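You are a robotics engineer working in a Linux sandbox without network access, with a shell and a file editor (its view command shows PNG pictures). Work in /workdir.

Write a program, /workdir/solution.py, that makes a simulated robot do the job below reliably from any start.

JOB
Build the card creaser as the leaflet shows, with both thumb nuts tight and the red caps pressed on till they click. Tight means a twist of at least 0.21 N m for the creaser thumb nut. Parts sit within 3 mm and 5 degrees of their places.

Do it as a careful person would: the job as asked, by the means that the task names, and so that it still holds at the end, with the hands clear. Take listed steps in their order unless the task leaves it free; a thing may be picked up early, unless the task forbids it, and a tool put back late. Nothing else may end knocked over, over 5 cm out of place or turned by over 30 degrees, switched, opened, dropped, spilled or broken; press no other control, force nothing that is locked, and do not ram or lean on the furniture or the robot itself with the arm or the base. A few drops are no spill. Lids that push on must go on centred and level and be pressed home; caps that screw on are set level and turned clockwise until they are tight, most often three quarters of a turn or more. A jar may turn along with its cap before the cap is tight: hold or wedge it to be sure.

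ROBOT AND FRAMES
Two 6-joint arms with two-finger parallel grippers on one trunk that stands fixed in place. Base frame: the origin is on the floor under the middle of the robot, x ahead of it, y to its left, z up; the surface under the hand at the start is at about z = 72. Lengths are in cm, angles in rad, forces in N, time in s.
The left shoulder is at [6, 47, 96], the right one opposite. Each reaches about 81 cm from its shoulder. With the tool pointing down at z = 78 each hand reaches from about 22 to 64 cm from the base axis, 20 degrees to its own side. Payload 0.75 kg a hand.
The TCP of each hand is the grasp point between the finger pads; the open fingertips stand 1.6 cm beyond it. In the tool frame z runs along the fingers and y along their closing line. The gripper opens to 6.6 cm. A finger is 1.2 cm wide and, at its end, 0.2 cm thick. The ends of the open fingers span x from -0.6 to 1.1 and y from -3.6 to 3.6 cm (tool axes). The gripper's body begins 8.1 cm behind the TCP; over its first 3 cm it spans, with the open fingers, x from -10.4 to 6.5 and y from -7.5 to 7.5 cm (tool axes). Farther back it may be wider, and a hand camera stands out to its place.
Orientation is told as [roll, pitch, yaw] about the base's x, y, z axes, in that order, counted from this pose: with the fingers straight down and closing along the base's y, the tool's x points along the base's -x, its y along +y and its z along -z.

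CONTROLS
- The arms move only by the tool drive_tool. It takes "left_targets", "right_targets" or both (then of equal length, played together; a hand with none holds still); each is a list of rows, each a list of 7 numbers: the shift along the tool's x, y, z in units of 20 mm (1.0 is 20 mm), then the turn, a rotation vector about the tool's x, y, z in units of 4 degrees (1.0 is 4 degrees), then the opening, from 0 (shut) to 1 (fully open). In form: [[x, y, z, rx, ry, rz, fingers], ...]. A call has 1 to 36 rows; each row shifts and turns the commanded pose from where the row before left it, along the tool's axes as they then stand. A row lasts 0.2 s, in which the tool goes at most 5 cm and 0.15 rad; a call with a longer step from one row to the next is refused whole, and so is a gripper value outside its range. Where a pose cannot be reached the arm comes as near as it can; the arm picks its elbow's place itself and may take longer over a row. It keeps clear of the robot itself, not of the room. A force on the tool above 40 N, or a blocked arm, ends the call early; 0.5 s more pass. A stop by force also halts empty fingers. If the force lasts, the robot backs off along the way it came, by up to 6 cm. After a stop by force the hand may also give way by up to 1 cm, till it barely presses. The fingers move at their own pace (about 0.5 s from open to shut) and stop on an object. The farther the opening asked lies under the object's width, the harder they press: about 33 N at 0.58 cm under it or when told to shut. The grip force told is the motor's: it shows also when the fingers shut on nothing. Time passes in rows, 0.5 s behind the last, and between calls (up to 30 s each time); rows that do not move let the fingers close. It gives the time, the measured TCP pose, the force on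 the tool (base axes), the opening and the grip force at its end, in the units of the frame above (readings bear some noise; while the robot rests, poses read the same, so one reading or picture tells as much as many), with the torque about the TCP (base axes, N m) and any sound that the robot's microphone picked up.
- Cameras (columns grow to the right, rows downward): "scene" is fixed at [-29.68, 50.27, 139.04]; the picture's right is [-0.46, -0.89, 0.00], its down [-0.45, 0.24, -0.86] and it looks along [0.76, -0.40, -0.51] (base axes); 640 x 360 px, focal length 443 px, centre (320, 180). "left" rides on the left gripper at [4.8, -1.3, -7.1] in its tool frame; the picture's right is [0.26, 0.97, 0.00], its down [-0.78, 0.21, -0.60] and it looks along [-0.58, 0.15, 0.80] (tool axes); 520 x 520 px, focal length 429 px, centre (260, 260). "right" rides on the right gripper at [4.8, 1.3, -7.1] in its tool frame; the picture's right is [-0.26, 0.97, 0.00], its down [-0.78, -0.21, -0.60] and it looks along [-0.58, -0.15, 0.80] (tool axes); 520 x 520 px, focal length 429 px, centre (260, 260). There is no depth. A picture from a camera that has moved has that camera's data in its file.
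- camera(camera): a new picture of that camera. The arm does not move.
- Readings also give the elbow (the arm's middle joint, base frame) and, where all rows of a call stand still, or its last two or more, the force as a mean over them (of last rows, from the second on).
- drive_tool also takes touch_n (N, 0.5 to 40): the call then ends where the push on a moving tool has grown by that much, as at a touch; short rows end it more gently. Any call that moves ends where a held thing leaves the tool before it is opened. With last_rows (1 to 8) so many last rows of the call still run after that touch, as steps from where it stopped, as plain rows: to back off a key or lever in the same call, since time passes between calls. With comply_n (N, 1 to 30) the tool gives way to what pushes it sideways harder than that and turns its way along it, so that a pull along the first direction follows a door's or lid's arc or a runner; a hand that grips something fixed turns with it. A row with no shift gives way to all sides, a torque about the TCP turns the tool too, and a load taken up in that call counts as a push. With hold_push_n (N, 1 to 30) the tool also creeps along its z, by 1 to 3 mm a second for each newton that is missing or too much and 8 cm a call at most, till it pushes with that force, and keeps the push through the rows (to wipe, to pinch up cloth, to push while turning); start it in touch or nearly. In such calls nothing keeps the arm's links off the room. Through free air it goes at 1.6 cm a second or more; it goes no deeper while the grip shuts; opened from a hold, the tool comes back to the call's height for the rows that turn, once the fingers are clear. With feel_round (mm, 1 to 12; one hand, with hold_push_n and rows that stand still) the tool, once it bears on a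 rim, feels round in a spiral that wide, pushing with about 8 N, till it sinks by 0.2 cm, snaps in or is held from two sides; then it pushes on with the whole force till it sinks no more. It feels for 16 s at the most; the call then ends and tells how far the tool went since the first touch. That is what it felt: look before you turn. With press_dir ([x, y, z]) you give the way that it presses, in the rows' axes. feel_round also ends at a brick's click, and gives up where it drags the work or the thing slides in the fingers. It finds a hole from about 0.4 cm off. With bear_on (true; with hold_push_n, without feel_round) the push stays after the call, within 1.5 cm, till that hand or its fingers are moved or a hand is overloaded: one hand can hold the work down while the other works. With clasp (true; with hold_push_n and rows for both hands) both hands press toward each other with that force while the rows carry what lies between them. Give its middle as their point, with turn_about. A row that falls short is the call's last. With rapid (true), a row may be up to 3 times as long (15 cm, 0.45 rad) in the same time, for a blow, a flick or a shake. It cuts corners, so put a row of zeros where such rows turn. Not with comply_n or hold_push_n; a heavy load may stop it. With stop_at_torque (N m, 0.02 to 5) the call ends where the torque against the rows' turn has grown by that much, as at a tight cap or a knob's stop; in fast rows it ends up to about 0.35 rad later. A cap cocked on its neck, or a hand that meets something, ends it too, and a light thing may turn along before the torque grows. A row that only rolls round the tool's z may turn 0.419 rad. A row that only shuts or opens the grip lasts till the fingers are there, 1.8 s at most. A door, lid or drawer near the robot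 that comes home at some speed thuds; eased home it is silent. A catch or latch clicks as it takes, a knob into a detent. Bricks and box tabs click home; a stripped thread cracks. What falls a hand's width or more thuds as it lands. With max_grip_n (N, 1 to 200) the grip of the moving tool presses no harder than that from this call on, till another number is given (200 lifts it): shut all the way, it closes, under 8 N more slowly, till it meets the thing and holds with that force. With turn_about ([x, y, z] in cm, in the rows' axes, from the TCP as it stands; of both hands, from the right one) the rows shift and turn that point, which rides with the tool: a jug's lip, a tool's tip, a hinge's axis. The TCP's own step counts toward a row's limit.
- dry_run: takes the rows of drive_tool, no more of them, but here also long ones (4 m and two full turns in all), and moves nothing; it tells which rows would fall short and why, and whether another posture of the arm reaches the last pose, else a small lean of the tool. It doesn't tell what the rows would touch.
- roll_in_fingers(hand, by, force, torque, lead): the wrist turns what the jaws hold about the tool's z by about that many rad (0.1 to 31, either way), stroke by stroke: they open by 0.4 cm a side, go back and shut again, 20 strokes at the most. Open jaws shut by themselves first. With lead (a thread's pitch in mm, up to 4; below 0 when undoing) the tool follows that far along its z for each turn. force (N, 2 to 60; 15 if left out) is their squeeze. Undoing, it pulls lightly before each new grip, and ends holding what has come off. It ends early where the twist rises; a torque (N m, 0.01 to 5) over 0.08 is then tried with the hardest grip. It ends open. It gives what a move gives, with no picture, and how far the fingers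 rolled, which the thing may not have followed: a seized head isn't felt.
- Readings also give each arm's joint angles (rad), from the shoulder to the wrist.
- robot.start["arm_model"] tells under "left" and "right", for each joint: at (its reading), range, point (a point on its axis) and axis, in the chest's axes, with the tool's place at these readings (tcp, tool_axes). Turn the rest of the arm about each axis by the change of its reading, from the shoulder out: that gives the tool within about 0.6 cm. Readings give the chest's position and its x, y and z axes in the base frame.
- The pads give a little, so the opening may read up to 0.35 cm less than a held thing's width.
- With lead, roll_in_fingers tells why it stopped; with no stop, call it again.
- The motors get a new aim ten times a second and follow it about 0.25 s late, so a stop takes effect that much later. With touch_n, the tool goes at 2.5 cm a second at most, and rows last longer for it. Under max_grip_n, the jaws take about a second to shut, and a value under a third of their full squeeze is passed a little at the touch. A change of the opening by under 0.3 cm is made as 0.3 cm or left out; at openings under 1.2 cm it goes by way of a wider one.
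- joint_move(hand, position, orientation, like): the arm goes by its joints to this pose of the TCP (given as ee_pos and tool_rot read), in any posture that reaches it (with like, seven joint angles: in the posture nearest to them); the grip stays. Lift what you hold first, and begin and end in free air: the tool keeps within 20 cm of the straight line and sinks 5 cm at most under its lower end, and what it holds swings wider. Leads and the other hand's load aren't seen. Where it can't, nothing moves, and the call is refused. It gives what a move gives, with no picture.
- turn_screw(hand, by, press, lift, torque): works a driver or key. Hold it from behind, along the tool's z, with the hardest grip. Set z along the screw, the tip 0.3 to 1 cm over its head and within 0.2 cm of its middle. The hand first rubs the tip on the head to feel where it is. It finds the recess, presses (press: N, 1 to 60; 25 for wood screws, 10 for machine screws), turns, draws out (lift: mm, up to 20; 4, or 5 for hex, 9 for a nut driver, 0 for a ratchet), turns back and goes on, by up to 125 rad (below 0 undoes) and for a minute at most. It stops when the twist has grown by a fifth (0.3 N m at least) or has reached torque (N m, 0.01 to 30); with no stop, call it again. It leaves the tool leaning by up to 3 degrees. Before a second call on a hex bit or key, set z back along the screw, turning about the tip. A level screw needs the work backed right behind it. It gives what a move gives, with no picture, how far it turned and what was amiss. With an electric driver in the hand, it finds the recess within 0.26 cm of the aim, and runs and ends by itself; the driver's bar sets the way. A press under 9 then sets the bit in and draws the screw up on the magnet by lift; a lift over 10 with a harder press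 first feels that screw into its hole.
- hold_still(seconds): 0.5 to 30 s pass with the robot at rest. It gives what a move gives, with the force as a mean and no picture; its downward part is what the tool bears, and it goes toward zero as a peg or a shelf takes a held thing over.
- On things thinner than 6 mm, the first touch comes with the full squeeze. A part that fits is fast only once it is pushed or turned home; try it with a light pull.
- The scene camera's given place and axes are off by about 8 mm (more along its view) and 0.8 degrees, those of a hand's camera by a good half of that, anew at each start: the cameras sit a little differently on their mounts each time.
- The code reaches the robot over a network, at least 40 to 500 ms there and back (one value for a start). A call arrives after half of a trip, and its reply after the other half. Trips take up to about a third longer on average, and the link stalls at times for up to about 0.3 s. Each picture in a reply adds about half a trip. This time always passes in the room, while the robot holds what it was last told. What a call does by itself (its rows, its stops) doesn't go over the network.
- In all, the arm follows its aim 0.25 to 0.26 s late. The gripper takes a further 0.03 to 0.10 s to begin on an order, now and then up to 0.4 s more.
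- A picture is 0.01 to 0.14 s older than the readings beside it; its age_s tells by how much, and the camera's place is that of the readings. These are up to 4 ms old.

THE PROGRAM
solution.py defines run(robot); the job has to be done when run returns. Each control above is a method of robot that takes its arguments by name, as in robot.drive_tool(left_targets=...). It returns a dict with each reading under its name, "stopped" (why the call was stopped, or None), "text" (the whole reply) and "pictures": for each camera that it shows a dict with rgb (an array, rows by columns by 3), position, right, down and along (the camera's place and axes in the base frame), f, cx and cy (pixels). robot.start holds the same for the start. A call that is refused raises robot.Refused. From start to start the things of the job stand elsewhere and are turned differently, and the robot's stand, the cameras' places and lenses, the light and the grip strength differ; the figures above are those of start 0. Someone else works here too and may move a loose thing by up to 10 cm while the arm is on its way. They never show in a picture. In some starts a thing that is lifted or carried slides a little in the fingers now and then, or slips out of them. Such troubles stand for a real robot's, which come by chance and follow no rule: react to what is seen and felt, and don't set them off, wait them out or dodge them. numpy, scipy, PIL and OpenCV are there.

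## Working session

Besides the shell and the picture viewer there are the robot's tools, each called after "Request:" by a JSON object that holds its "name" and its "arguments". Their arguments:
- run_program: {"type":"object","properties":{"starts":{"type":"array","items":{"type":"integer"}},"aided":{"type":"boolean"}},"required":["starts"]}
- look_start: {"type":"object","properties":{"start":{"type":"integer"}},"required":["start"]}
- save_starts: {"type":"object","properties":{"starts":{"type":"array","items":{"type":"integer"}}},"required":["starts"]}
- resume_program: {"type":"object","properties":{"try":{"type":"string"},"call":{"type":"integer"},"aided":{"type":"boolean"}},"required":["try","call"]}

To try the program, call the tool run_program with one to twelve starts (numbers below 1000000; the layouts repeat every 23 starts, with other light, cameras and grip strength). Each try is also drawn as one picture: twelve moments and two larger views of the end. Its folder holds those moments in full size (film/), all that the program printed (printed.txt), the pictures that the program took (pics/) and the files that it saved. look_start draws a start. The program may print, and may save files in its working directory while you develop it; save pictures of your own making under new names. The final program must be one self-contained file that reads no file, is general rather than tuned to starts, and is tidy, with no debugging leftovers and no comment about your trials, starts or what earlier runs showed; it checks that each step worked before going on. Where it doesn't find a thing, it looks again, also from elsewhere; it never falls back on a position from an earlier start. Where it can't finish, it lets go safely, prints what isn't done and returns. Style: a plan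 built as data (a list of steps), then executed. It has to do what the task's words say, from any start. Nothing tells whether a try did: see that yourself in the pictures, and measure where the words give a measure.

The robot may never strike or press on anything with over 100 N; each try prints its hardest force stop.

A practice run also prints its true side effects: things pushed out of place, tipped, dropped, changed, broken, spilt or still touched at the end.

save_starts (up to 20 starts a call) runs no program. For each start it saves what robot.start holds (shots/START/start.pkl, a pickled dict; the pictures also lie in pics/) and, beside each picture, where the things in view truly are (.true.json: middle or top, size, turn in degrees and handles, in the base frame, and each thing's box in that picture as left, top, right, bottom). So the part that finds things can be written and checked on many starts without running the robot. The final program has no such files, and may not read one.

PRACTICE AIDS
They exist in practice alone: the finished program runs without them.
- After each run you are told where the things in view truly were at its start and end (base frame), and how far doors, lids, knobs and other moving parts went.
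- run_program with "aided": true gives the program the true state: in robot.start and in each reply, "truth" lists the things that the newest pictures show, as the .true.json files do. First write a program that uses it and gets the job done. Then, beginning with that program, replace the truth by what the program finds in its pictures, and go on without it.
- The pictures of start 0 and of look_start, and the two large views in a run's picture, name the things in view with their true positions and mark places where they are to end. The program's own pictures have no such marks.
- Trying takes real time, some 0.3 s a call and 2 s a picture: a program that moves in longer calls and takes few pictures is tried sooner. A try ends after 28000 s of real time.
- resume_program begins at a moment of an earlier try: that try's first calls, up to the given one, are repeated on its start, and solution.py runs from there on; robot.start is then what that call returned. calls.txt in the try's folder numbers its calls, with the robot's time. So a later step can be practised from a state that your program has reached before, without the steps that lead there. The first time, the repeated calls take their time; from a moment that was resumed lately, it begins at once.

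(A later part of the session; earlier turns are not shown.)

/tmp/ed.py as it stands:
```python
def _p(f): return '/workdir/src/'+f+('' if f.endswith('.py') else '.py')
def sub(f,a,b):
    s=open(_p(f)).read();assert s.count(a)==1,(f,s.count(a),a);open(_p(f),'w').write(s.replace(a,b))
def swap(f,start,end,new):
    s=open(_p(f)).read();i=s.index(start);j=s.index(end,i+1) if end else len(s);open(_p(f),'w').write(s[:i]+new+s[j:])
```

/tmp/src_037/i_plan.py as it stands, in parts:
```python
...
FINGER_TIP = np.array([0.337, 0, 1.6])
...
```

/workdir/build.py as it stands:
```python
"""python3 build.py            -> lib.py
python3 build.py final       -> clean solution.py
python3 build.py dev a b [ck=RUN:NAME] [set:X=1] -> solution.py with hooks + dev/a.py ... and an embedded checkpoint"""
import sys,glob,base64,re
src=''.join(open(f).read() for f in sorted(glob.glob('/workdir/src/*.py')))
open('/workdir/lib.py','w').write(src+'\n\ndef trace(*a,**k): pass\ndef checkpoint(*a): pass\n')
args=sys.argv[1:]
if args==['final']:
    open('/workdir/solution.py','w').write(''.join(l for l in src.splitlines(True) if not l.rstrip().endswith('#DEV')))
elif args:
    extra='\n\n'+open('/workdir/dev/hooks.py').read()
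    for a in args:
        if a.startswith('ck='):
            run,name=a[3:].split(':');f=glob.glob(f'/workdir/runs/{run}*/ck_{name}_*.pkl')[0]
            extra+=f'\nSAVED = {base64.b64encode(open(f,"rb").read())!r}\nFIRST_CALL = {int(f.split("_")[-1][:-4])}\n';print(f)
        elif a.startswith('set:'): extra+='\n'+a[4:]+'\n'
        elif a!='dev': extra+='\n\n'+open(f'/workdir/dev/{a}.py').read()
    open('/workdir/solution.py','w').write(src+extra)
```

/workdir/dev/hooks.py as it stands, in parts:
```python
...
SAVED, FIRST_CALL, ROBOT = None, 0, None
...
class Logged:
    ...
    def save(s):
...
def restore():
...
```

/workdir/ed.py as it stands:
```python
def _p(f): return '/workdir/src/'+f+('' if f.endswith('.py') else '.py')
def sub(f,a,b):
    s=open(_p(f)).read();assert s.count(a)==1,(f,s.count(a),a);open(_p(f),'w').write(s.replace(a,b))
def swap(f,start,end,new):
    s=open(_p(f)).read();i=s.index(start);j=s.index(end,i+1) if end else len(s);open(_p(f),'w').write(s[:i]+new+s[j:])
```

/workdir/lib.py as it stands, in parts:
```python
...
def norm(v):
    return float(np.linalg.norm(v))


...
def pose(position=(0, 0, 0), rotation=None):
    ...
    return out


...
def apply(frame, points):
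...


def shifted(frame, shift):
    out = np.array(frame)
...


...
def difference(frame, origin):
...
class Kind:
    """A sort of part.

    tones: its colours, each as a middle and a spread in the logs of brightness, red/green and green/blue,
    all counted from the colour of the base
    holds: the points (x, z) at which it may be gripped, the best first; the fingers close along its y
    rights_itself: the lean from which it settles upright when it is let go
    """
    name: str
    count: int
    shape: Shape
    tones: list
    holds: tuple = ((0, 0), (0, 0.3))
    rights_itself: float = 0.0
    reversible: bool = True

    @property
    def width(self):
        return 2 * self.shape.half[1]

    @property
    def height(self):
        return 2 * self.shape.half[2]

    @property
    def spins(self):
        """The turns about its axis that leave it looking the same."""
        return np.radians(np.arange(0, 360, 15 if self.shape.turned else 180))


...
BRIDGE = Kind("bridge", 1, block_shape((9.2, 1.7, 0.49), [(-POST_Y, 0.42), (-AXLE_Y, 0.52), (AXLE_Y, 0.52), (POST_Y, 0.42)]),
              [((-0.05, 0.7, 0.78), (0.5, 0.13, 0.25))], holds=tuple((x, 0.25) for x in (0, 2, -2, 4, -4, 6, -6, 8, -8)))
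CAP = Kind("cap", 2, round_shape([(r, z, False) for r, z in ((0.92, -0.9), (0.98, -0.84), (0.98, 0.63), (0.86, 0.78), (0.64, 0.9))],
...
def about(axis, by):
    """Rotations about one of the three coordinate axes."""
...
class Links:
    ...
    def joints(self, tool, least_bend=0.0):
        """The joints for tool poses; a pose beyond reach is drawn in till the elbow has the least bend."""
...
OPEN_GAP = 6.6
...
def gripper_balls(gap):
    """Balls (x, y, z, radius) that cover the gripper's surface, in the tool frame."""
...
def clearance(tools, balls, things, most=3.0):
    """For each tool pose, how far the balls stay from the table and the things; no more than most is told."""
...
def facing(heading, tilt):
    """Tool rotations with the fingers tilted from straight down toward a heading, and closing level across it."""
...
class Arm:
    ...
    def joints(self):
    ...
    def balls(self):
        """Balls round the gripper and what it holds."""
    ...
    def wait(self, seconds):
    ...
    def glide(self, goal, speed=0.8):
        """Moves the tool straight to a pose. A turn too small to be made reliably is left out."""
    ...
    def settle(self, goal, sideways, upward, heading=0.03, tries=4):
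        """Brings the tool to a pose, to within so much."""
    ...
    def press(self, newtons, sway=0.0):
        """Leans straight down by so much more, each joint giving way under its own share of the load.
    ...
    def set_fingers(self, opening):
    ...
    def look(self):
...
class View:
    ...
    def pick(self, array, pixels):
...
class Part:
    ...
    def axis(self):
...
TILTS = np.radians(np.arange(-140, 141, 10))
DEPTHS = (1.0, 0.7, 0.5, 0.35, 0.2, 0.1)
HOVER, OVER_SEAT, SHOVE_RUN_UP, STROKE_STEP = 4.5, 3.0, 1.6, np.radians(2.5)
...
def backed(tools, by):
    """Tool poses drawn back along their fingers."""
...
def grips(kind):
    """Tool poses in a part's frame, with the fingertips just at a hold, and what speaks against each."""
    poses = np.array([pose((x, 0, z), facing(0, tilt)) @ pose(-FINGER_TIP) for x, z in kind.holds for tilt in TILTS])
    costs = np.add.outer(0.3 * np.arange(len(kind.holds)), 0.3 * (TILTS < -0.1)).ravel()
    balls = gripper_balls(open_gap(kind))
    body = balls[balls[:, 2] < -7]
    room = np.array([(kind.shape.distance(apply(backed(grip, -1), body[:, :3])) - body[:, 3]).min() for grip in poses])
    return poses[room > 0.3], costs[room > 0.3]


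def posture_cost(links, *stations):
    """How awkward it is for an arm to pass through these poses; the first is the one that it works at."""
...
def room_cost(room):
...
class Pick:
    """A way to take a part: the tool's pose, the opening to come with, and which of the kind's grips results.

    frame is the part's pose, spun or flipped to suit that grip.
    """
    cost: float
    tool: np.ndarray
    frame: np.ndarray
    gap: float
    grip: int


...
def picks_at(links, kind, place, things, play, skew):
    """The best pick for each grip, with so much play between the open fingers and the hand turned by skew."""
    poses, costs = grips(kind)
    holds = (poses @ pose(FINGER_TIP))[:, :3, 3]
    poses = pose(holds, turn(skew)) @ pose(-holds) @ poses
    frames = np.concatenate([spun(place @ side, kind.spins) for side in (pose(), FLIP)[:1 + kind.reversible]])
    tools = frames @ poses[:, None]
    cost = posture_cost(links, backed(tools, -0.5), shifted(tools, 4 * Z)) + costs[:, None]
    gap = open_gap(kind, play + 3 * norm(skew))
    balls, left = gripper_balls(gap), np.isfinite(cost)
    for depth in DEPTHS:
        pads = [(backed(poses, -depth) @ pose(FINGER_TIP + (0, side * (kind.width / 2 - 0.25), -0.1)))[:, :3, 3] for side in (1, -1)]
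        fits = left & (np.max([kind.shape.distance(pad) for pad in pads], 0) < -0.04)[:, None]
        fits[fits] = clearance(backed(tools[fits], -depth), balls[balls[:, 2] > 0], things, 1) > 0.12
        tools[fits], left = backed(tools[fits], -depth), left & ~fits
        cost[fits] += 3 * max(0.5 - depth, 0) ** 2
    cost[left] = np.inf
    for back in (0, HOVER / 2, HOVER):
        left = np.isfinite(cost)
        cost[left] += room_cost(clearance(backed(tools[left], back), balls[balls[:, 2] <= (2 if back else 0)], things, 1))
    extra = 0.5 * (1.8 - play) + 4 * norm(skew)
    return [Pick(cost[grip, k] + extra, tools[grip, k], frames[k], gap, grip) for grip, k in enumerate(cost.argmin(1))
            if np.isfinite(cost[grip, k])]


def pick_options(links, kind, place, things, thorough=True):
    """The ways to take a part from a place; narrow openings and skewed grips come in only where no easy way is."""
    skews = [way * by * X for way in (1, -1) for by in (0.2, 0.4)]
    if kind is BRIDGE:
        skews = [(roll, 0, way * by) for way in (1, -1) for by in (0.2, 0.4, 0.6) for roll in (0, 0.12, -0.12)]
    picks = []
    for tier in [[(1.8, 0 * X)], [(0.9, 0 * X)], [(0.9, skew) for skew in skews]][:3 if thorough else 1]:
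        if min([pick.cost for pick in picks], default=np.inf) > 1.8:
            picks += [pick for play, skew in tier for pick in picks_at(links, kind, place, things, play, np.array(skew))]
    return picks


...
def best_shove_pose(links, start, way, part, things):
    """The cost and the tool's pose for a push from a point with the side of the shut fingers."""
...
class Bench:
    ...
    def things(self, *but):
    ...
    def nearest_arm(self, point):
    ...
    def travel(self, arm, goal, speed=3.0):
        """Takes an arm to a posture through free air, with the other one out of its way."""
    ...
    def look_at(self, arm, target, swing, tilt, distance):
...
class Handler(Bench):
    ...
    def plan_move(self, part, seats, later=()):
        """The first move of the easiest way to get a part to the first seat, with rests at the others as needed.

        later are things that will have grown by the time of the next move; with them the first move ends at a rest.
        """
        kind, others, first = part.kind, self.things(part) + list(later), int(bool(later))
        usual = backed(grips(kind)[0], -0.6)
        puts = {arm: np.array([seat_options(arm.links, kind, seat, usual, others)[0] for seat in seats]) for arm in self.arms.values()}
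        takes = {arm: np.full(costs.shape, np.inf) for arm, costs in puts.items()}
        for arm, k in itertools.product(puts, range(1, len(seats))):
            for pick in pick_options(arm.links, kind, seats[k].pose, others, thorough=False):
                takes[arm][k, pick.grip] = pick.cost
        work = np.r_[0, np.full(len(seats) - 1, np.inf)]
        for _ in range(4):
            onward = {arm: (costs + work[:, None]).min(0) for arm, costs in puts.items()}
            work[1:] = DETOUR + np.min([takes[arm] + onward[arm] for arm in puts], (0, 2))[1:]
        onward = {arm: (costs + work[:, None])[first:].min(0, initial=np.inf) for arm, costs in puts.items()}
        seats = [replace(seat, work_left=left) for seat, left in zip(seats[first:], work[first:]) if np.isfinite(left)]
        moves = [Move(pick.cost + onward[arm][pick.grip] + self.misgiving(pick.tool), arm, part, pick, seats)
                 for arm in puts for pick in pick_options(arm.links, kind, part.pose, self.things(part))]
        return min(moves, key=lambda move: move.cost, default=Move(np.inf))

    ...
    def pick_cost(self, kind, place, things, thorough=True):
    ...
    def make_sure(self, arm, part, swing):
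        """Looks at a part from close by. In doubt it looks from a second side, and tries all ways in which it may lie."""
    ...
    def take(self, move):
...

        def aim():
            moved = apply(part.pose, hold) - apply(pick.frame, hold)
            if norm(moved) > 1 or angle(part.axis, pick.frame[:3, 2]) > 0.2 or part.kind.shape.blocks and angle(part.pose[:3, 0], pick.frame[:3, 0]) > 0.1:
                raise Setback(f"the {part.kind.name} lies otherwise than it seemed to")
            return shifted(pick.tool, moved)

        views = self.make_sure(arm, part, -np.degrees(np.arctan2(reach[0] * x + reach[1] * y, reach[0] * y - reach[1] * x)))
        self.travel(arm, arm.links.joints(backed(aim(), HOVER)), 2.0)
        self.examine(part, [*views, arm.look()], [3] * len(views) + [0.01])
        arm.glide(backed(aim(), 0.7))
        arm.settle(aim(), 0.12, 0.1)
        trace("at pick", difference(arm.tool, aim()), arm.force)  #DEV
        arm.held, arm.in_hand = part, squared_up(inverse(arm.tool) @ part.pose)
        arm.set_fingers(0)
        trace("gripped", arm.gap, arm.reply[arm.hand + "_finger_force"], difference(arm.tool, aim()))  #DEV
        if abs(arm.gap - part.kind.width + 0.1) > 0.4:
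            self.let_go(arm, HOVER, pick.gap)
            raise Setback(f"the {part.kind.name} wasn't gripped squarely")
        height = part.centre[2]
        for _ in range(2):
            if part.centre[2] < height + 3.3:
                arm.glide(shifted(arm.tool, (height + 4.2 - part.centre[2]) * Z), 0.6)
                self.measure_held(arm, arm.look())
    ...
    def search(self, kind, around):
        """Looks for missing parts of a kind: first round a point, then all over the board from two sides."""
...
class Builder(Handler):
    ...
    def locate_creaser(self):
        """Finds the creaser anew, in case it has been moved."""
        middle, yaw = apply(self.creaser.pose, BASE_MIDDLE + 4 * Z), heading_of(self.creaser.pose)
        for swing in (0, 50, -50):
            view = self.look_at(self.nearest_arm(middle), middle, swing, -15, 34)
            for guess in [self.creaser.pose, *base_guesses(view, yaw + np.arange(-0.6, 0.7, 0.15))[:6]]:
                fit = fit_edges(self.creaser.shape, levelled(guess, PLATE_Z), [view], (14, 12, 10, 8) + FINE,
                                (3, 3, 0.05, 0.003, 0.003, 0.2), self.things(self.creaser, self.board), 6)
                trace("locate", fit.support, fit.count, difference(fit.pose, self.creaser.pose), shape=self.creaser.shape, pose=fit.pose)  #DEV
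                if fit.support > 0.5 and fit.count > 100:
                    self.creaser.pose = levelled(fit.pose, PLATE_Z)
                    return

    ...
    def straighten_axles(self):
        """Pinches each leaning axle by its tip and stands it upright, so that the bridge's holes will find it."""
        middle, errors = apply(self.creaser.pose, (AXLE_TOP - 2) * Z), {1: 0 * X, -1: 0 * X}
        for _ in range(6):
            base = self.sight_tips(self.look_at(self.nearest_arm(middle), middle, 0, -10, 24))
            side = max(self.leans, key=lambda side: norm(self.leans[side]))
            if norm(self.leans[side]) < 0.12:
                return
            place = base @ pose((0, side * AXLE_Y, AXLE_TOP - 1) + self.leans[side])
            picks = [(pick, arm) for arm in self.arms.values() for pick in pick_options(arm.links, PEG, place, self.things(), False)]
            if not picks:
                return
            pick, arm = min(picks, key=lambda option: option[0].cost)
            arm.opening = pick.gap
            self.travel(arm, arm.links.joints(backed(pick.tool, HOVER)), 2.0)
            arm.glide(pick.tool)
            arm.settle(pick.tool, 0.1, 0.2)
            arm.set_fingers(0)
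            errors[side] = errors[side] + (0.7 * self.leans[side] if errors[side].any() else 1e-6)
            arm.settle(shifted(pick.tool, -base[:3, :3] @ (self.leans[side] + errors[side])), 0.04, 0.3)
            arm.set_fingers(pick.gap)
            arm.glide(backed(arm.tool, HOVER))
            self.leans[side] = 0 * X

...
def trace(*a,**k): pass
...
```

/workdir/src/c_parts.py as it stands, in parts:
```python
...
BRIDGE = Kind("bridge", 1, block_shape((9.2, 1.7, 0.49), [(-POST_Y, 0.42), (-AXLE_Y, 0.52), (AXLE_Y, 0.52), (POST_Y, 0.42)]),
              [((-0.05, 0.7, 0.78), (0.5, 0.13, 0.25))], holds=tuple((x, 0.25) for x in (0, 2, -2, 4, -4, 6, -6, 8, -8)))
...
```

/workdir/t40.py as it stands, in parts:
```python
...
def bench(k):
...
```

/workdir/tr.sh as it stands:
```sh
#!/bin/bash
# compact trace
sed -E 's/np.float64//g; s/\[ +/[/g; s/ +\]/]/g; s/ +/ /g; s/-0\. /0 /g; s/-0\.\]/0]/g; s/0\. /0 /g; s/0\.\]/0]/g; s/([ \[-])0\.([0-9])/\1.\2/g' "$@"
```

```bash
cd /workdir && export OMP_NUM_THREADS=1; cat > /tmp/q.py <<'E'
import sys;sys.path.insert(0,'/workdir')
from t40 import *
b=bench(3);p=[p for p in b.parts if p.kind is BRIDGE][0];things=b.things(p)
for hand,x,H,T in (('right',-8,20,40),('left',-8,-20,30),('left',-6,-10,40),('left',-4,-10,40),('left',-8,-10,30)):
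    t=pose(apply(p.pose,np.array([x,0,0.1])),facing(np.radians(H),np.radians(T)))@pose(-FINGER_TIP);B=gripper_balls(5.5)
    print(hand,x,posture_cost(b.arms[hand].links,backed(t,-.5)[None],shifted(t,4*Z)[None]),'backed',[clearance(backed(t,d)[None],B,things,2).round(2)[0] for d in (0,2.25,4.5)],'up',[clearance(shifted(t,d*Z)[None],B,things,2).round(2)[0] for d in (2.25,4.5)])
poses,c=grips(BRIDGE);h=(poses@pose(FINGER_TIP))[:,0,3]
for x in np.unique(h.round()): print(x,np.degrees(np.arctan2(poses[h.round()==x,0,2],-poses[h.round()==x,2,2])).round()[[0,-1]])
E
python3 /tmp/q.py | ./tr.sh
```

```text
right -8 [1.517] backed [(0.16), (-.54), (-.61)] up [(0.16), (0.66)]
left -8 [.996] backed [(0.13), (-.14), (-.06)] up [(0.7), (0.71)]
left -6 [1.413] backed [(0.25), (-.76), (-.71)] up [(0.57), (0.94)]
left -4 [inf] backed [(0.24), (0.22), (-.39)] up [(0.96), (1.1)]
left -8 [1.621] backed [(0.27), (-.46), (-.45)] up [(0.31), (0.87)]
-8.0 [-140 140]
-6.0 [-140 140]
-4.0 [-140 140]
-2.0 [-140 140]
0.0 [-140 140]
2.0 [-140 140]
4.0 [-140 40]
6.0 [-140 40]
8.0 [-140 40]
```

```bash
cd /workdir && for r in 50 51 53 54 56; do echo $r; ./tr.sh runs/037_start$r/trace.txt | grep -A9 -E "== (ease )?bridge" | grep -vE "creaser|tip" | head -12 | cut -c1-110; done; grep -o "bridge[^;]*" runs/037_start46/*.txt | head -0
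```

```text
50
631 1362s == bridge 1.31 right 20.03 1
635 1375s examine bridge .95 [.01 .06 -.02 0 -.01 0]
638 1379s examine bridge .90 [-.03 -.01 .01 0 0 0]
640 1383s at pick [.02 .04 .04 0 0 .01] [-5.1 -5.2 1.6]
641 1385s gripped 3.37 33.00 [0 .03 .03 .01 -.01 .01]
644 1390s held 3.37 .91 373 [-.05 -.02 .04 -.01 .01 .01]
644 1390s seat .16 2.74 .00 .00 20.34
647 1395s held 3.37 .91 376 [.08 0 -.05 -.01 0 0]
51
82 165s == ease bridge 4.46 4.35 8.13
82 165s shove bridge 6.09 3.35
82 165s == left axle 5.51 right 50.04 1
86 201s examine axle .87 [.28 -.07 -.22 0 .02 0]
89 206s examine axle .80 [-.27 .02 .15 0 .04 0]
91 211s at pick [-.05 .05 .04 0 0 .01] [-4.7 -5.7 1.2]
92 212s gripped .87 24.40 [-.05 .05 .04 0 0 .01]
95 218s held .87 .76 153 [-.02 .04 -.04 0 -.05 0]
95 218s seat 4.07 1.35 .00 .00 50.63
98 225s held .87 .82 153 [.01 .01 -.02 0 .01 0]
53
571 1395s == bridge 1.95 left 30.16 1
575 1410s examine bridge .99 [-.05 .23 -.01 .03 -.02 0]
578 1414s examine bridge .98 [.01 .04 -.09 -.02 .02 0]
581 1423s at pick [.01 .04 .03 0 0 0] [-6.1 5.7 2.3]
582 1424s gripped 3.34 32.80 [.02 .05 .03 0 0 0]
585 1430s held 3.34 .90 390 [-.04 .05 -.05 0 0 0]
588 1435s held 3.34 .92 391 [0 0 0 0 0 0]
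588 1435s seat .61 2.74 .00 .00 30.07
591 1442s held 3.34 .91 390 [.01 0 -.01 .01 0 0]
54
82 177s == ease bridge 4.33 4.00 8.51
82 177s shove bridge inf 3.00
82 177s == left axle .59 right 19.94 1
86 217s examine axle .79 [.13 0 .01 0 -.03 0]
89 222s examine axle .77 [.04 .05 -.14 0 .03 0]
92 230s at pick [.04 .06 .08 .01 -.01 0] [-.9 .4 1.1]
93 232s gripped .90 27.90 [.05 .06 .08 .01 0 0]
96 237s held .90 .69 281 [-.1 .04 -.03 0 .02 0]
96 237s seat .37 1.35 .00 .00 21.45
99 246s held .90 .81 277 [.15 .01 -.04 0 -.03 0]
--
716 1849s == bridge 5.46 right 34.80 1
56
81 155s == ease bridge 3.41 4.00 8.27
81 155s shove bridge 3.27 2.41
81 155s == left axle .07 right 9.72 1
85 182s examine axle .83 [.13 -.21 -.04 -.01 -.03 0]
88 186s examine axle .83 [-.08 -.03 .02 .01 .02 0]
90 191s at pick [.02 .03 .08 0 -.01 0] [-1.3 -.8 1.7]
91 192s gripped .86 32.50 [.01 .03 .08 0 -.01 0]
94 198s held .86 .74 124 [.64 .04 3.15 .02 -.06 -.01]
97 203s held .86 .70 197 [-.02 -.18 3.53 .08 -.32 0]
97 203s seat .16 1.35 .00 .00 12.76
```

```bash
cd /workdir && ./tr.sh runs/037_start54/trace.txt | grep -A50 -E "== bridge" | grep -vE "creaser|tip" | head -32 | cut -c1-110
```

```text
716 1849s == bridge 5.46 right 34.80 1
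719 1856s examine bridge .99 [.05 .1 -.02 .01 0 0]
722 1862s examine bridge .95 [.01 .02 .01 .01 0 0]
727 1875s at pick [-.06 -.01 -.17 -.01 0 0] [-.6 -.6 4.3]
728 1877s setback the bridge lies otherwise than it seemed to
731 1884s locate .83 37 [.08 -.01 0 0 0 0]
731 1884s locate .25 110 [27.37 41.65 0 0 0 -.24]
731 1884s locate .23 97 [27.66 42.22 0 0 0 -.21]
731 1884s locate .22 386 [22.9 28.33 0 0 0 .37]
731 1884s locate .18 402 [20.58 26.11 .01 0 0 .48]
731 1884s locate .16 290 [17.51 4.59 0 0 0 -.6]
731 1884s locate .25 362 [23.9 28.63 -.01 0 0 .01]
734 1890s locate .29 21 [.38 -.33 0 0 0 -.01]
734 1890s locate .16 373 [-16.62 1.42 0 0 0 0]
734 1890s locate .12 352 [-15.15 1.29 0 0 0 -.2]
734 1890s locate .12 330 [-14.4 2.93 0 0 0 -.02]
734 1890s locate .11 314 [-14.45 3.87 0 0 0 -.01]
734 1890s locate .12 290 [-16.82 4.86 0 0 0 .01]
734 1890s locate .12 306 [-14.79 2.51 0 0 0 .18]
737 1897s locate .90 27 [.12 .07 0 0 0 .01]
737 1897s locate .14 445 [19.38 2.08 0 0 0 -.03]
737 1897s locate .15 444 [19.35 2.02 0 0 0 .31]
737 1897s locate .12 406 [20.06 -.18 0 0 0 -.31]
737 1897s locate .09 424 [19.59 .66 0 0 0 -.31]
737 1897s locate .15 453 [19.44 2.01 0 0 0 .33]
737 1897s locate .10 460 [23.51 .58 0 0 0 -.36]
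737 1897s seat 1.22 .00 0 .50 39.78
740 1908s held 3.38 .90 405 [-.19 -.02 .04 .05 -.03 -.02]
743 1915s put [-.1 -.04 .49 0 0 0] [-.9 0 -.4]
749 1930s == bridge 1.19 right 30.00 1
753 1942s examine bridge .98 [.07 .01 -.01 .01 .02 0]
756 1947s examine bridge .98 [.01 0 -.04 0 -.01 0]
```

```bash
cd /workdir && export OMP_NUM_THREADS=1; cat > /tmp/e6.py <<'E'
from ed import *
sub('i_plan','''    costs = np.add.outer(0.3 * np.arange(len(kind.holds)), 0.3 * (TILTS < -0.1)).ravel()
''','''    costs = np.add.outer([0] + [max(0.3, 0.15 * abs(x)) for x, _ in kind.holds[1:]], 0.3 * (TILTS < -0.1)).ravel()
''')
sub('i_plan','''    """A way to take a part: the tool's pose, the opening to come with, and which of the kind's grips results.
''','''    """A way to take a part: the tool's pose, the side and the opening to come with, and which of the kind's grips results.
''')
sub('i_plan','''    tool: np.ndarray
    frame: np.ndarray
    gap: float
''','''    tool: np.ndarray
    frame: np.ndarray
    back: np.ndarray
    gap: float
''')
swap('i_plan','    for back in (0, HOVER / 2, HOVER):','def pick_options','''    left = np.isfinite(cost)
    cost[left] += room_cost(clearance(tools[left], balls[balls[:, 2] <= 0], things, 1))
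    ways = np.array([-tools[..., :3, 2], np.broadcast_to(Z, cost.shape + (3,))])
    cost = np.array([cost, cost + 0.6]) + 0.5 * (1.8 - play) + 4 * norm(skew)
    for by in (HOVER / 2, HOVER):
        left = np.isfinite(cost)
        cost[left] += room_cost(clearance(shifted(np.array([tools, tools])[left], by * ways[left]), balls, things, 1))
    best = [(way, grip, k) for grip in range(len(poses)) for way, k in [divmod(cost[:, grip].argmin(), len(frames))]]
    return [Pick(cost[way, grip, k], tools[grip, k], frames[k], ways[way, grip, k], gap, grip) for way, grip, k in best
            if np.isfinite(cost[way, grip, k])]


''')
sub('n_handle','''        self.travel(arm, arm.links.joints(backed(aim(), HOVER)), 2.0)
''','''        self.travel(arm, arm.links.joints(shifted(aim(), HOVER * pick.back)), 2.0)
''')
sub('n_handle','''        arm.glide(backed(aim(), 0.7))
''','''        arm.glide(shifted(aim(), 0.7 * pick.back))
''')
sub('n_handle','''arm.reply[arm.hand + "_finger_force"], difference(arm.tool, aim()))''','''arm.reply[arm.hand + "_finger_force"], difference(arm.tool, pick.tool))''')
sub('p_build','''            self.travel(arm, arm.links.joints(backed(pick.tool, HOVER)), 2.0)
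''','''            self.travel(arm, arm.links.joints(shifted(pick.tool, HOVER * pick.back)), 2.0)
''')
sub('p_build','''            arm.glide(backed(arm.tool, HOVER))
            self.leans[side] = 0 * X''','''            arm.glide(shifted(arm.tool, HOVER * pick.back))
            self.leans[side] = 0 * X''')
sub('p_build','''        for swing in (0, 50, -50):
            view = self.look_at(self.nearest_arm(middle), middle, swing, -15, 34)
''','''        arm = min(self.arms.values(), key=lambda arm: (arm.held is not None, norm(middle - arm.links.shoulder)))
        for swing in (0, 50, -50):
            view = self.look_at(arm, middle, swing, -15, 34)
''')
E
python3 /tmp/e6.py; python3 build.py; timeout 560 python3 t58.py bridge 0 3 5 7 8 10 13 18 20 21 22| sed 's/, /,/g'
```

```text
0 SHOVE bridge[18,-5] 4.8<inf right [-4.7 -0.4] turn -16 SHOVE bridge[15,-5] 4.3<3.2 right [ 8.  -1.6] turn -33 | (right hold 0 lean 24) 5.3+0.4 22s
3 SHOVE bridge[16,2] 13.2<4.0 left [ 0.9 -4.6] turn 16 (left hold -6 lean 40) bridge[16,2]:5.0+4.8>[9,26] | (left hold 0 lean 20) 0.3+0.5 6s
5 SHOVE bridge[11,-1] 5.0<2.6 left [ 0.1 -4.7] turn 0 | (left hold -4 lean 40) 4.2+1.9 8s
7 | (left hold -4 lean 20) 1.2+0.4 1s
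8 SHOVE bridge[17,-6] inf<2.7 | (right hold -4 lean 35) 3.3+1.6 7s
10 | (left hold 3 lean 35) 3.0+inf 4s
13 SHOVE bridge[17,-3] 1.1<2.0 right [-5.2 -6.4] turn 37 | (right hold -2 lean 10) 0.6+0.1 10s
18 | (left hold 0 lean 23) 0.5+0.7 1s
20 | (right hold -4 lean 24) 3.0+0.4 4s
21 | (right hold -4 lean 20) 1.1+0.2 1s
22 | (left hold -4 lean 20) 1.2+0.3 1s
```

```bash
cd /workdir && export OMP_NUM_THREADS=1; cat > /tmp/e7.py <<'E'
from ed import *
sub('c_parts','''    rights_itself: the lean from''','''    depth: how far the fingertips may go past a hold
    rights_itself: the lean from''')
sub('c_parts','''    rights_itself: float = 0.0
''','''    depth: float = 1.0
    rights_itself: float = 0.0
''')
sub('c_parts','''for x in (0, 2, -2, 4, -4, 6, -6, 8, -8)))''','''for x in (0, 2, -2, 4, -4, 6, -6, 8, -8)), depth=0.5)''')
sub('i_plan','    for depth in DEPTHS:','    for depth in DEPTHS[DEPTHS <= kind.depth]:')
sub('i_plan','DEPTHS = (1.0, 0.7, 0.5, 0.35, 0.2, 0.1)','DEPTHS = np.array([1.0, 0.7, 0.5, 0.35, 0.2, 0.1])')
sub('n_handle','backed(grips(kind)[0], -0.6)','backed(grips(kind)[0], -min(kind.depth, 0.6))')
E
python3 /tmp/e7.py; cat > dev/x13.py <<'E'
def run(robot):
    robot = Logged(robot)
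    try:
        b = restore(); part = [p for p in b.parts if p.kind is BRIDGE][0]; arm = b.arms['right']
        for way in ((-6, 0, 0),):
            way = np.array(way, float)
            arm.opening = OPEN_GAP
            b.make_sure(arm, part, 0)
            top = part.axis * np.sign(part.axis[2]); ends = [part.centre + s * 6 * part.pose[:3, 0] + 0.49 * top for s in (1, -1)]
            start = min(ends, key=lambda p: norm(p - arm.links.shoulder))
            cost, tool = best_shove_pose(arm.links, start + 0.0 * Z, way, Part(BRIDGE, shifted(part.pose, -3 * Z)), [t for t in b.things(part) if t is not b.board])
            trace('drag', cost, tool[:3, 2], tool[:3, 3], start)
            arm.opening = 0
            b.travel(arm, arm.links.joints(shifted(tool, HOVER * Z)), 2.0)
            arm.glide(shifted(tool, 0.8 * Z)); arm.settle(shifted(tool, 0.3 * Z), 0.15, 0.15)
            arm.press(6); trace('pressed', difference(arm.tool, tool), arm.force); arm.look()
            here = arm.tool
            for k in (1, 2, 3):
                arm.glide(shifted(here, way * k / 3 + (arm.tool - here)[2, 3] * Z), 0.35); trace('dragged', difference(arm.tool, tool), arm.force); arm.look()
            arm.press(-6)
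            arm.glide(shifted(arm.tool, HOVER * Z))
            b.parts.remove(part); b.search(BRIDGE, part.centre); part = b.parts[-1]
            trace('now', part.centre, part.pose[:3, 0], part.axis, b.pick_cost(BRIDGE, part.pose, b.things(part)))
    except Exception:
        _tb.print_exc(limit=-3)
    finally:
        print('\n'.join(ROBOT.lines)); robot.save()
E
python3 build.py dev x13 ck=037_start46:stock
```

```text
/workdir/runs/037_start46/ck_stock_82.pkl
```

Request:
{"name": "resume_program", "arguments": {"try": "037_start46", "call": 82, "aided": true}}

```text
start 46: the program ran to its end; ended at 223 s after 31 calls; force stops 0; side effects: none; picture: runs/038_start46/film.png
truly, at the start (base frame, cm): steel axle middle [56.0, -26.5, 79.0], turned -90.0 degrees; steel axle middle [56.0, -32.5, 79.0], turned -90.0 degrees; creasing wheel middle [38.0, 25.0, 73.9], turned -90.0 degrees; spacer ring middle [31.7, 27.0, 73.4], turned -179.0 degrees; creasing wheel middle [49.0, 9.6, 73.9], turned 179.0 degrees; spacer ring middle [52.6, -5.0, 73.9], turned 104.0 degrees; creasing wheel middle [33.2, -10.4, 73.9], turned 108.0 degrees; spacer ring middle [59.9, 10.1, 73.9], turned 115.0 degrees; creasing wheel middle [49.1, 27.3, 73.9], turned -161.0 degrees; spacer ring middle [40.6, 6.4, 73.9], turned -33.0 degrees; creasing wheel middle [37.8, 17.1, 73.9], turned -151.0 degrees; spacer ring middle [61.3, 20.3, 73.9], turned -137.0 degrees; post sleeve middle [43.3, -26.6, 76.8], turned -52.0 degrees; post sleeve middle [48.0, -37.8, 76.8], turned -103.0 degrees; bridge plate middle [63.3, -13.1, 73.4], turned -85.0 degrees; feed guide middle [56.0, -39.0, 77.8], turned -90.0 degrees
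truly, at the end (base frame, cm): steel axle middle [56.0, -26.5, 79.0], turned -90.0 degrees; steel axle middle [56.0, -32.5, 79.0], turned -90.0 degrees; creasing wheel middle [38.0, 25.0, 73.9], turned -90.0 degrees; spacer ring middle [31.7, 27.0, 73.4], turned -179.0 degrees; creasing wheel middle [49.0, 9.6, 73.9], turned 179.0 degrees; spacer ring middle [52.6, -5.0, 73.9], turned 104.0 degrees; creasing wheel middle [33.2, -10.4, 73.9], turned 108.0 degrees; spacer ring middle [59.9, 10.1, 73.9], turned 115.0 degrees; creasing wheel middle [49.1, 27.3, 73.9], turned -161.0 degrees; spacer ring middle [40.6, 6.4, 73.9], turned -33.0 degrees; creasing wheel middle [37.8, 17.1, 73.9], turned -151.0 degrees; spacer ring middle [61.3, 20.3, 73.9], turned -137.0 degrees; post sleeve middle [43.3, -26.6, 76.8], turned -52.0 degrees; post sleeve middle [48.0, -37.8, 76.8], turned -103.0 degrees; bridge plate middle [63.3, -13.4, 73.3], turned -90.0 degrees; feed guide middle [56.0, -39.0, 77.8], turned -90.0 degrees
86 174s examine bridge 1.05 [-0.02  0.17  0.05  0.    0.    0.  ]
86 174s drag 1.64 [ 0.47 -0.16 -0.87] [ 63.58 -18.62  75.36] [ 64.06 -18.78  73.55]
91 188s pressed [ 0.11 -0.39  0.18 -0.01  0.   -0.  ] [-1.4 -3.   7.2]
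94 194s dragged [-1.61 -0.72  0.57 -0.01 -0.   -0.  ] [8.5 3.9 3.9]
97 199s dragged [-4.41 -0.35  0.05 -0.01  0.01 -0.  ] [5.8 2.9 3.8]
100 202s dragged [-5.88 -0.39 -0.43 -0.01  0.   -0.  ] [ 7.4  4.6 -0.5]
113 223s search bridge [(np.float64(0.94), array([ 63.39, -13.08,  73.2 ]))]
113 223s now [ 63.39 -13.08  73.2 ] [-0.  1.  0.] [ 0.51 -0.    0.86] inf
```

```bash
cd /workdir && export OMP_NUM_THREADS=1; cat > dev/x13.py <<'E'
def run(robot):
    robot = Logged(robot)
    try:
        b = restore(); part = [p for p in b.parts if p.kind is BRIDGE][0]; arm = b.arms['right']
        arm.opening = OPEN_GAP
        b.make_sure(arm, part, 0)
        s = -np.sign(part.pose[1, 0])
        tool = pose(apply(part.pose, np.array([s * 5, 0, -0.2 * np.sign(part.axis[2])])), facing(np.radians(52), np.radians(38)) @ about(0, np.radians(-10))) @ pose(-FINGER_TIP)
        arm.opening = 6.0
        trace('room', clearance(tool[None], gripper_balls(6.0), b.things(part)), clearance(tool[None], gripper_balls(6.0), [part]), arm.links.joints(tool))
        b.travel(arm, arm.links.joints(shifted(tool, HOVER * Z)), 2.0)
        arm.glide(shifted(tool, 0.7 * Z)); arm.settle(shifted(tool, -0.1 * Z), 0.12, 0.1); trace('at', difference(arm.tool, tool), arm.force); arm.look()
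        arm.set_fingers(0); trace('gripped', arm.gap, difference(arm.tool, tool), arm.force); arm.look()
        arm.glide(shifted(arm.tool, 4 * Z), 0.5); trace('lifted', arm.gap); arm.look(); arm.wait(5); arm.look()
    except Exception:
        _tb.print_exc(limit=-3)
    finally:
        print('\n'.join(ROBOT.lines)); robot.save()
E
python3 build.py dev x13 ck=037_start46:stock
```

```text
/workdir/runs/037_start46/ck_stock_82.pkl
```

Request:
{"name": "resume_program", "arguments": {"try": "037_start46", "call": 82, "aided": true}}

```text
start 46: the program ran to its end; ended at 207 s after 21 calls; force stops 0; side effects: cr bridge is still touched; picture: runs/039_start46/film.png
truly, at the start (base frame, cm): steel axle middle [56.0, -26.5, 79.0], turned -90.0 degrees; steel axle middle [56.0, -32.5, 79.0], turned -90.0 degrees; creasing wheel middle [38.0, 25.0, 73.9], turned -90.0 degrees; spacer ring middle [31.7, 27.0, 73.4], turned -179.0 degrees; creasing wheel middle [49.0, 9.6, 73.9], turned 179.0 degrees; spacer ring middle [52.6, -5.0, 73.9], turned 104.0 degrees; creasing wheel middle [33.2, -10.4, 73.9], turned 108.0 degrees; spacer ring middle [59.9, 10.1, 73.9], turned 115.0 degrees; creasing wheel middle [49.1, 27.3, 73.9], turned -161.0 degrees; spacer ring middle [40.6, 6.4, 73.9], turned -33.0 degrees; creasing wheel middle [37.8, 17.1, 73.9], turned -151.0 degrees; spacer ring middle [61.3, 20.3, 73.9], turned -137.0 degrees; post sleeve middle [43.3, -26.6, 76.8], turned -52.0 degrees; post sleeve middle [48.0, -37.8, 76.8], turned -103.0 degrees; bridge plate middle [63.3, -13.1, 73.4], turned -85.0 degrees; feed guide middle [56.0, -39.0, 77.8], turned -90.0 degrees
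truly, at the end (base frame, cm): steel axle middle [55.0, -26.7, 79.0], turned -91.0 degrees; steel axle middle [54.9, -32.7, 79.0], turned -91.0 degrees; creasing wheel middle [37.9, 25.1, 73.9], turned -91.0 degrees; spacer ring middle [31.7, 27.1, 73.5], turned -177.0 degrees; creasing wheel middle [48.6, 9.5, 73.9], turned 177.0 degrees; spacer ring middle [52.0, -5.2, 73.9], turned 102.0 degrees; spacer ring middle [59.5, 9.8, 73.9], turned 114.0 degrees; creasing wheel middle [49.1, 27.2, 73.9], turned -162.0 degrees; spacer ring middle [40.2, 6.4, 73.9], turned -34.0 degrees; creasing wheel middle [37.6, 17.2, 73.9], turned -152.0 degrees; spacer ring middle [61.1, 19.9, 73.9], turned -138.0 degrees; post sleeve middle [42.3, -26.6, 76.8], turned -53.0 degrees; post sleeve middle [46.9, -37.9, 76.8], turned -104.0 degrees; bridge plate middle [65.2, -14.1, 75.1], turned -121.0 degrees; feed guide middle [54.8, -39.2, 77.8], turned -91.0 degrees; creaser thumb nut middle [30.8, -20.9, 73.4], turned -91.0 degrees
86 174s examine bridge 1.05 [-0.04  0.18  0.05  0.    0.    0.  ]
86 174s room [-0.65] [-0.05] [ 0.31 -0.29  0.81  0.8   0.75 -1.18]
92 188s at [ 0.01  0.02  0.03 -0.01  0.    0.  ] [-1.8  0.4  4.7]
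95 192s gripped 1.08 [ 1.1  -0.27  1.47 -0.02 -0.06  0.02] [8.1 2.9 8. ]
98 198s lifted 0.96
```

```bash
cd /workdir && ls runs/039_start46/pics runs/039_start46/film | head -30; python3 - <<'E'
from PIL import Image
import glob
fs=sorted(glob.glob('runs/039_start46/pics/*right.png'))[-5:-1]
o=Image.new('RGB',(1440,360))
for k,f in enumerate(fs): o.paste(Image.open(f).resize((360,360)),(360*k,0))
o.save('v/a.png');print(fs)
E
```

```text
runs/039_start46/film:
00_163s.png
01_163s.png
02_172s.png
03_172s.png
04_172s.png
05_183s.png
06_183s.png
07_198s.png
08_198s.png
09_198s.png
10_207s.png
11_207s.png

runs/039_start46/pics:
106_left.json
106_left.png
111_right.json
111_right.png
120_right.json
120_right.png
123_right.json
123_right.png
127_right.json
127_right.png
130_right.json
130_right.png
['runs/039_start46/pics/111_right.png', 'runs/039_start46/pics/120_right.png', 'runs/039_start46/pics/123_right.png', 'runs/039_start46/pics/127_right.png']
```

View /workdir/v/a.png

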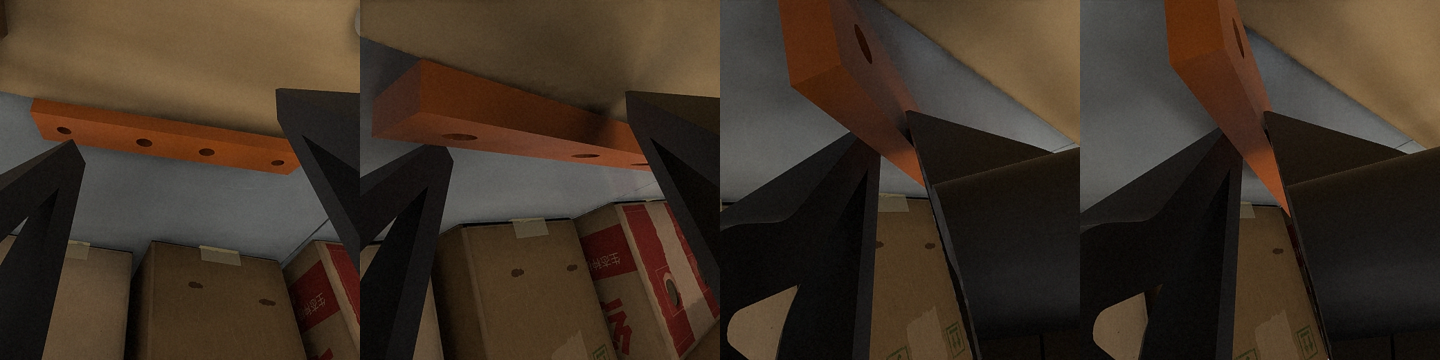

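```bash
cd /workdir && export OMP_NUM_THREADS=1; cat > dev/x13.py <<'E'
def run(robot):
    robot = Logged(robot)
    try:
        b = restore(); part = [p for p in b.parts if p.kind is BRIDGE][0]; arm = b.arms['right']
        for hole, way in ((2.2, (4, -3, 0)), (7.5, (3, -5, 0))):
            way = np.array(way, float)
            arm.opening = OPEN_GAP
            b.make_sure(arm, part, 0)
            start = apply(part.pose, np.array([np.sign(part.pose[1, 0]) * hole, 0, 0.49 * np.sign(part.axis[2])]))
            H, T = (a.ravel() for a in np.meshgrid(np.radians(np.arange(0, 61, 15)), np.radians(np.arange(20, 51, 5))))
            tools = pose(start, facing(H, T)) @ pose(-FINGER_TIP - 0.42 * X)
            cost = posture_cost(arm.links, tools, shifted(tools, way), shifted(tools, HOVER * Z)) + room_cost(clearance(tools, gripper_balls(0), b.things(part), 1))
            tool = tools[cost.argmin()]
            trace('drag', cost.min(), tool[:3, 2], tool[:3, 3], start)
            arm.opening = 0
            b.travel(arm, arm.links.joints(shifted(tool, HOVER * Z)), 2.0)
            arm.glide(shifted(tool, 0.8 * Z)); arm.settle(shifted(tool, 0.3 * Z), 0.1, 0.15)
            arm.press(5); trace('pressed', difference(arm.tool, tool), arm.force); arm.look()
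            here = arm.tool
            for k in (1, 2, 3):
                arm.glide(shifted(here, way * k / 3 + (arm.tool - here)[2, 3] * Z), 0.35); trace('dragged', difference(arm.tool, tool), arm.force); arm.look()
            arm.press(-5)
            arm.glide(shifted(arm.tool, HOVER * Z))
            b.parts.remove(part); b.search(BRIDGE, part.centre); part = b.parts[-1]
            trace('now', part.centre, part.pose[:3, 0], part.axis, b.pick_cost(BRIDGE, part.pose, b.things(part)))
    except Exception:
        _tb.print_exc(limit=-3)
    finally:
        print('\n'.join(ROBOT.lines)); robot.save()
E
python3 build.py dev x13 ck=037_start46:stock
```

```text
/workdir/runs/037_start46/ck_stock_82.pkl
```

Request:
{"name": "resume_program", "arguments": {"try": "037_start46", "call": 82, "aided": true}}

```text
start 46: the program ran to its end; ended at 229 s after 35 calls; force stops 0; side effects: none; picture: runs/040_start46/film.png
truly, at the start (base frame, cm): steel axle middle [56.0, -26.5, 79.0], turned -90.0 degrees; steel axle middle [56.0, -32.5, 79.0], turned -90.0 degrees; creasing wheel middle [38.0, 25.0, 73.9], turned -90.0 degrees; spacer ring middle [31.7, 27.0, 73.4], turned -179.0 degrees; creasing wheel middle [49.0, 9.6, 73.9], turned 179.0 degrees; spacer ring middle [52.6, -5.0, 73.9], turned 104.0 degrees; creasing wheel middle [33.2, -10.4, 73.9], turned 108.0 degrees; spacer ring middle [59.9, 10.1, 73.9], turned 115.0 degrees; creasing wheel middle [49.1, 27.3, 73.9], turned -161.0 degrees; spacer ring middle [40.6, 6.4, 73.9], turned -33.0 degrees; creasing wheel middle [37.8, 17.1, 73.9], turned -151.0 degrees; spacer ring middle [61.3, 20.3, 73.9], turned -137.0 degrees; post sleeve middle [43.3, -26.6, 76.8], turned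 -52.0 degrees; post sleeve middle [48.0, -37.8, 76.8], turned -103.0 degrees; bridge plate middle [63.3, -13.1, 73.4], turned -85.0 degrees; feed guide middle [56.0, -39.0, 77.8], turned -90.0 degrees
truly, at the end (base frame, cm): steel axle middle [56.0, -26.5, 79.0], turned -90.0 degrees; steel axle middle [56.0, -32.5, 79.0], turned -90.0 degrees; creasing wheel middle [38.0, 25.0, 73.9], turned -90.0 degrees; spacer ring middle [31.7, 27.0, 73.4], turned -179.0 degrees; creasing wheel middle [49.0, 9.6, 73.9], turned 179.0 degrees; spacer ring middle [52.6, -5.0, 73.9], turned 104.0 degrees; creasing wheel middle [33.2, -10.4, 73.9], turned 108.0 degrees; spacer ring middle [59.9, 10.1, 73.9], turned 115.0 degrees; creasing wheel middle [49.1, 27.3, 73.9], turned -161.0 degrees; spacer ring middle [40.6, 6.4, 73.9], turned -33.0 degrees; creasing wheel middle [37.8, 17.1, 73.9], turned -151.0 degrees; spacer ring middle [61.3, 20.3, 73.9], turned -137.0 degrees; post sleeve middle [43.3, -26.6, 76.8], turned -52.0 degrees; post sleeve middle [48.0, -37.8, 76.8], turned -103.0 degrees; bridge plate middle [66.6, -15.9, 72.5], turned -101.0 degrees; feed guide middle [56.0, -39.0, 77.8], turned -90.0 degrees
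Traceback (most recent call last):
  File "solution.py", line 1322, in swing
    arm.follow(path, speed)
    ~~~~~~~~~~^^^^^^^^^^^^^
  File "solution.py", line 579, in follow
    self.send(np.stack([np.interp(marks, way, column) for column in commands.T], 1), **options)
    ~~~~~~~~~^^^^^^^^^^^^^^^^^^^^^^^^^^^^^^^^^^^^^^^^^^^^^^^^^^^^^^^^^^^^^^^^^^^^^^^^^^^^^^^^^^
  File "solution.py", line 563, in send
    raise Setback(f"the {self.hand} arm was stopped on its way")
<run_path>.Setback: the right arm was stopped on its way
86 174s examine bridge 1.05 [-0.02  0.19  0.06  0.    0.    0.  ]
86 174s drag 1.31 [ 0.56  0.32 -0.77] [ 62.93 -10.83  75.59] [ 63.32 -10.6   73.88]
91 186s pressed [-0.01 -0.14 -0.11 -0.01  0.   -0.01] [0.8 1.  4.8]
94 190s dragged [ 0.95 -1.17 -0.62 -0.02  0.01 -0.01] [-5.9 -2.6  4.2]
97 194s dragged [ 2.41 -2.11 -0.99 -0.01  0.01 -0.  ] [-5.5 -2.   2.2]
100 199s dragged [ 4.   -3.03 -1.04 -0.01  0.01 -0.01] [-7.4 -2.8  2.7]
113 220s search bridge [(np.float64(1.07), array([ 66.71, -15.55,  72.45]))]
113 220s now [ 66.71 -15.55  72.45] [0.19 0.98 0.  ] [ 0. -0.  1.] 4.35
116 226s examine bridge 1.02 [-0.05  0.02 -0.06  0.    0.    0.  ]
116 226s drag inf [ 0.34  0.   -0.94] [68.27 -8.17 74.65] [68.1  -8.17 72.89]
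117 229s ! drive_tool None ['row 11 (row 11: joint 2 at its end (1 is at the shoulder); short by 0.']
```

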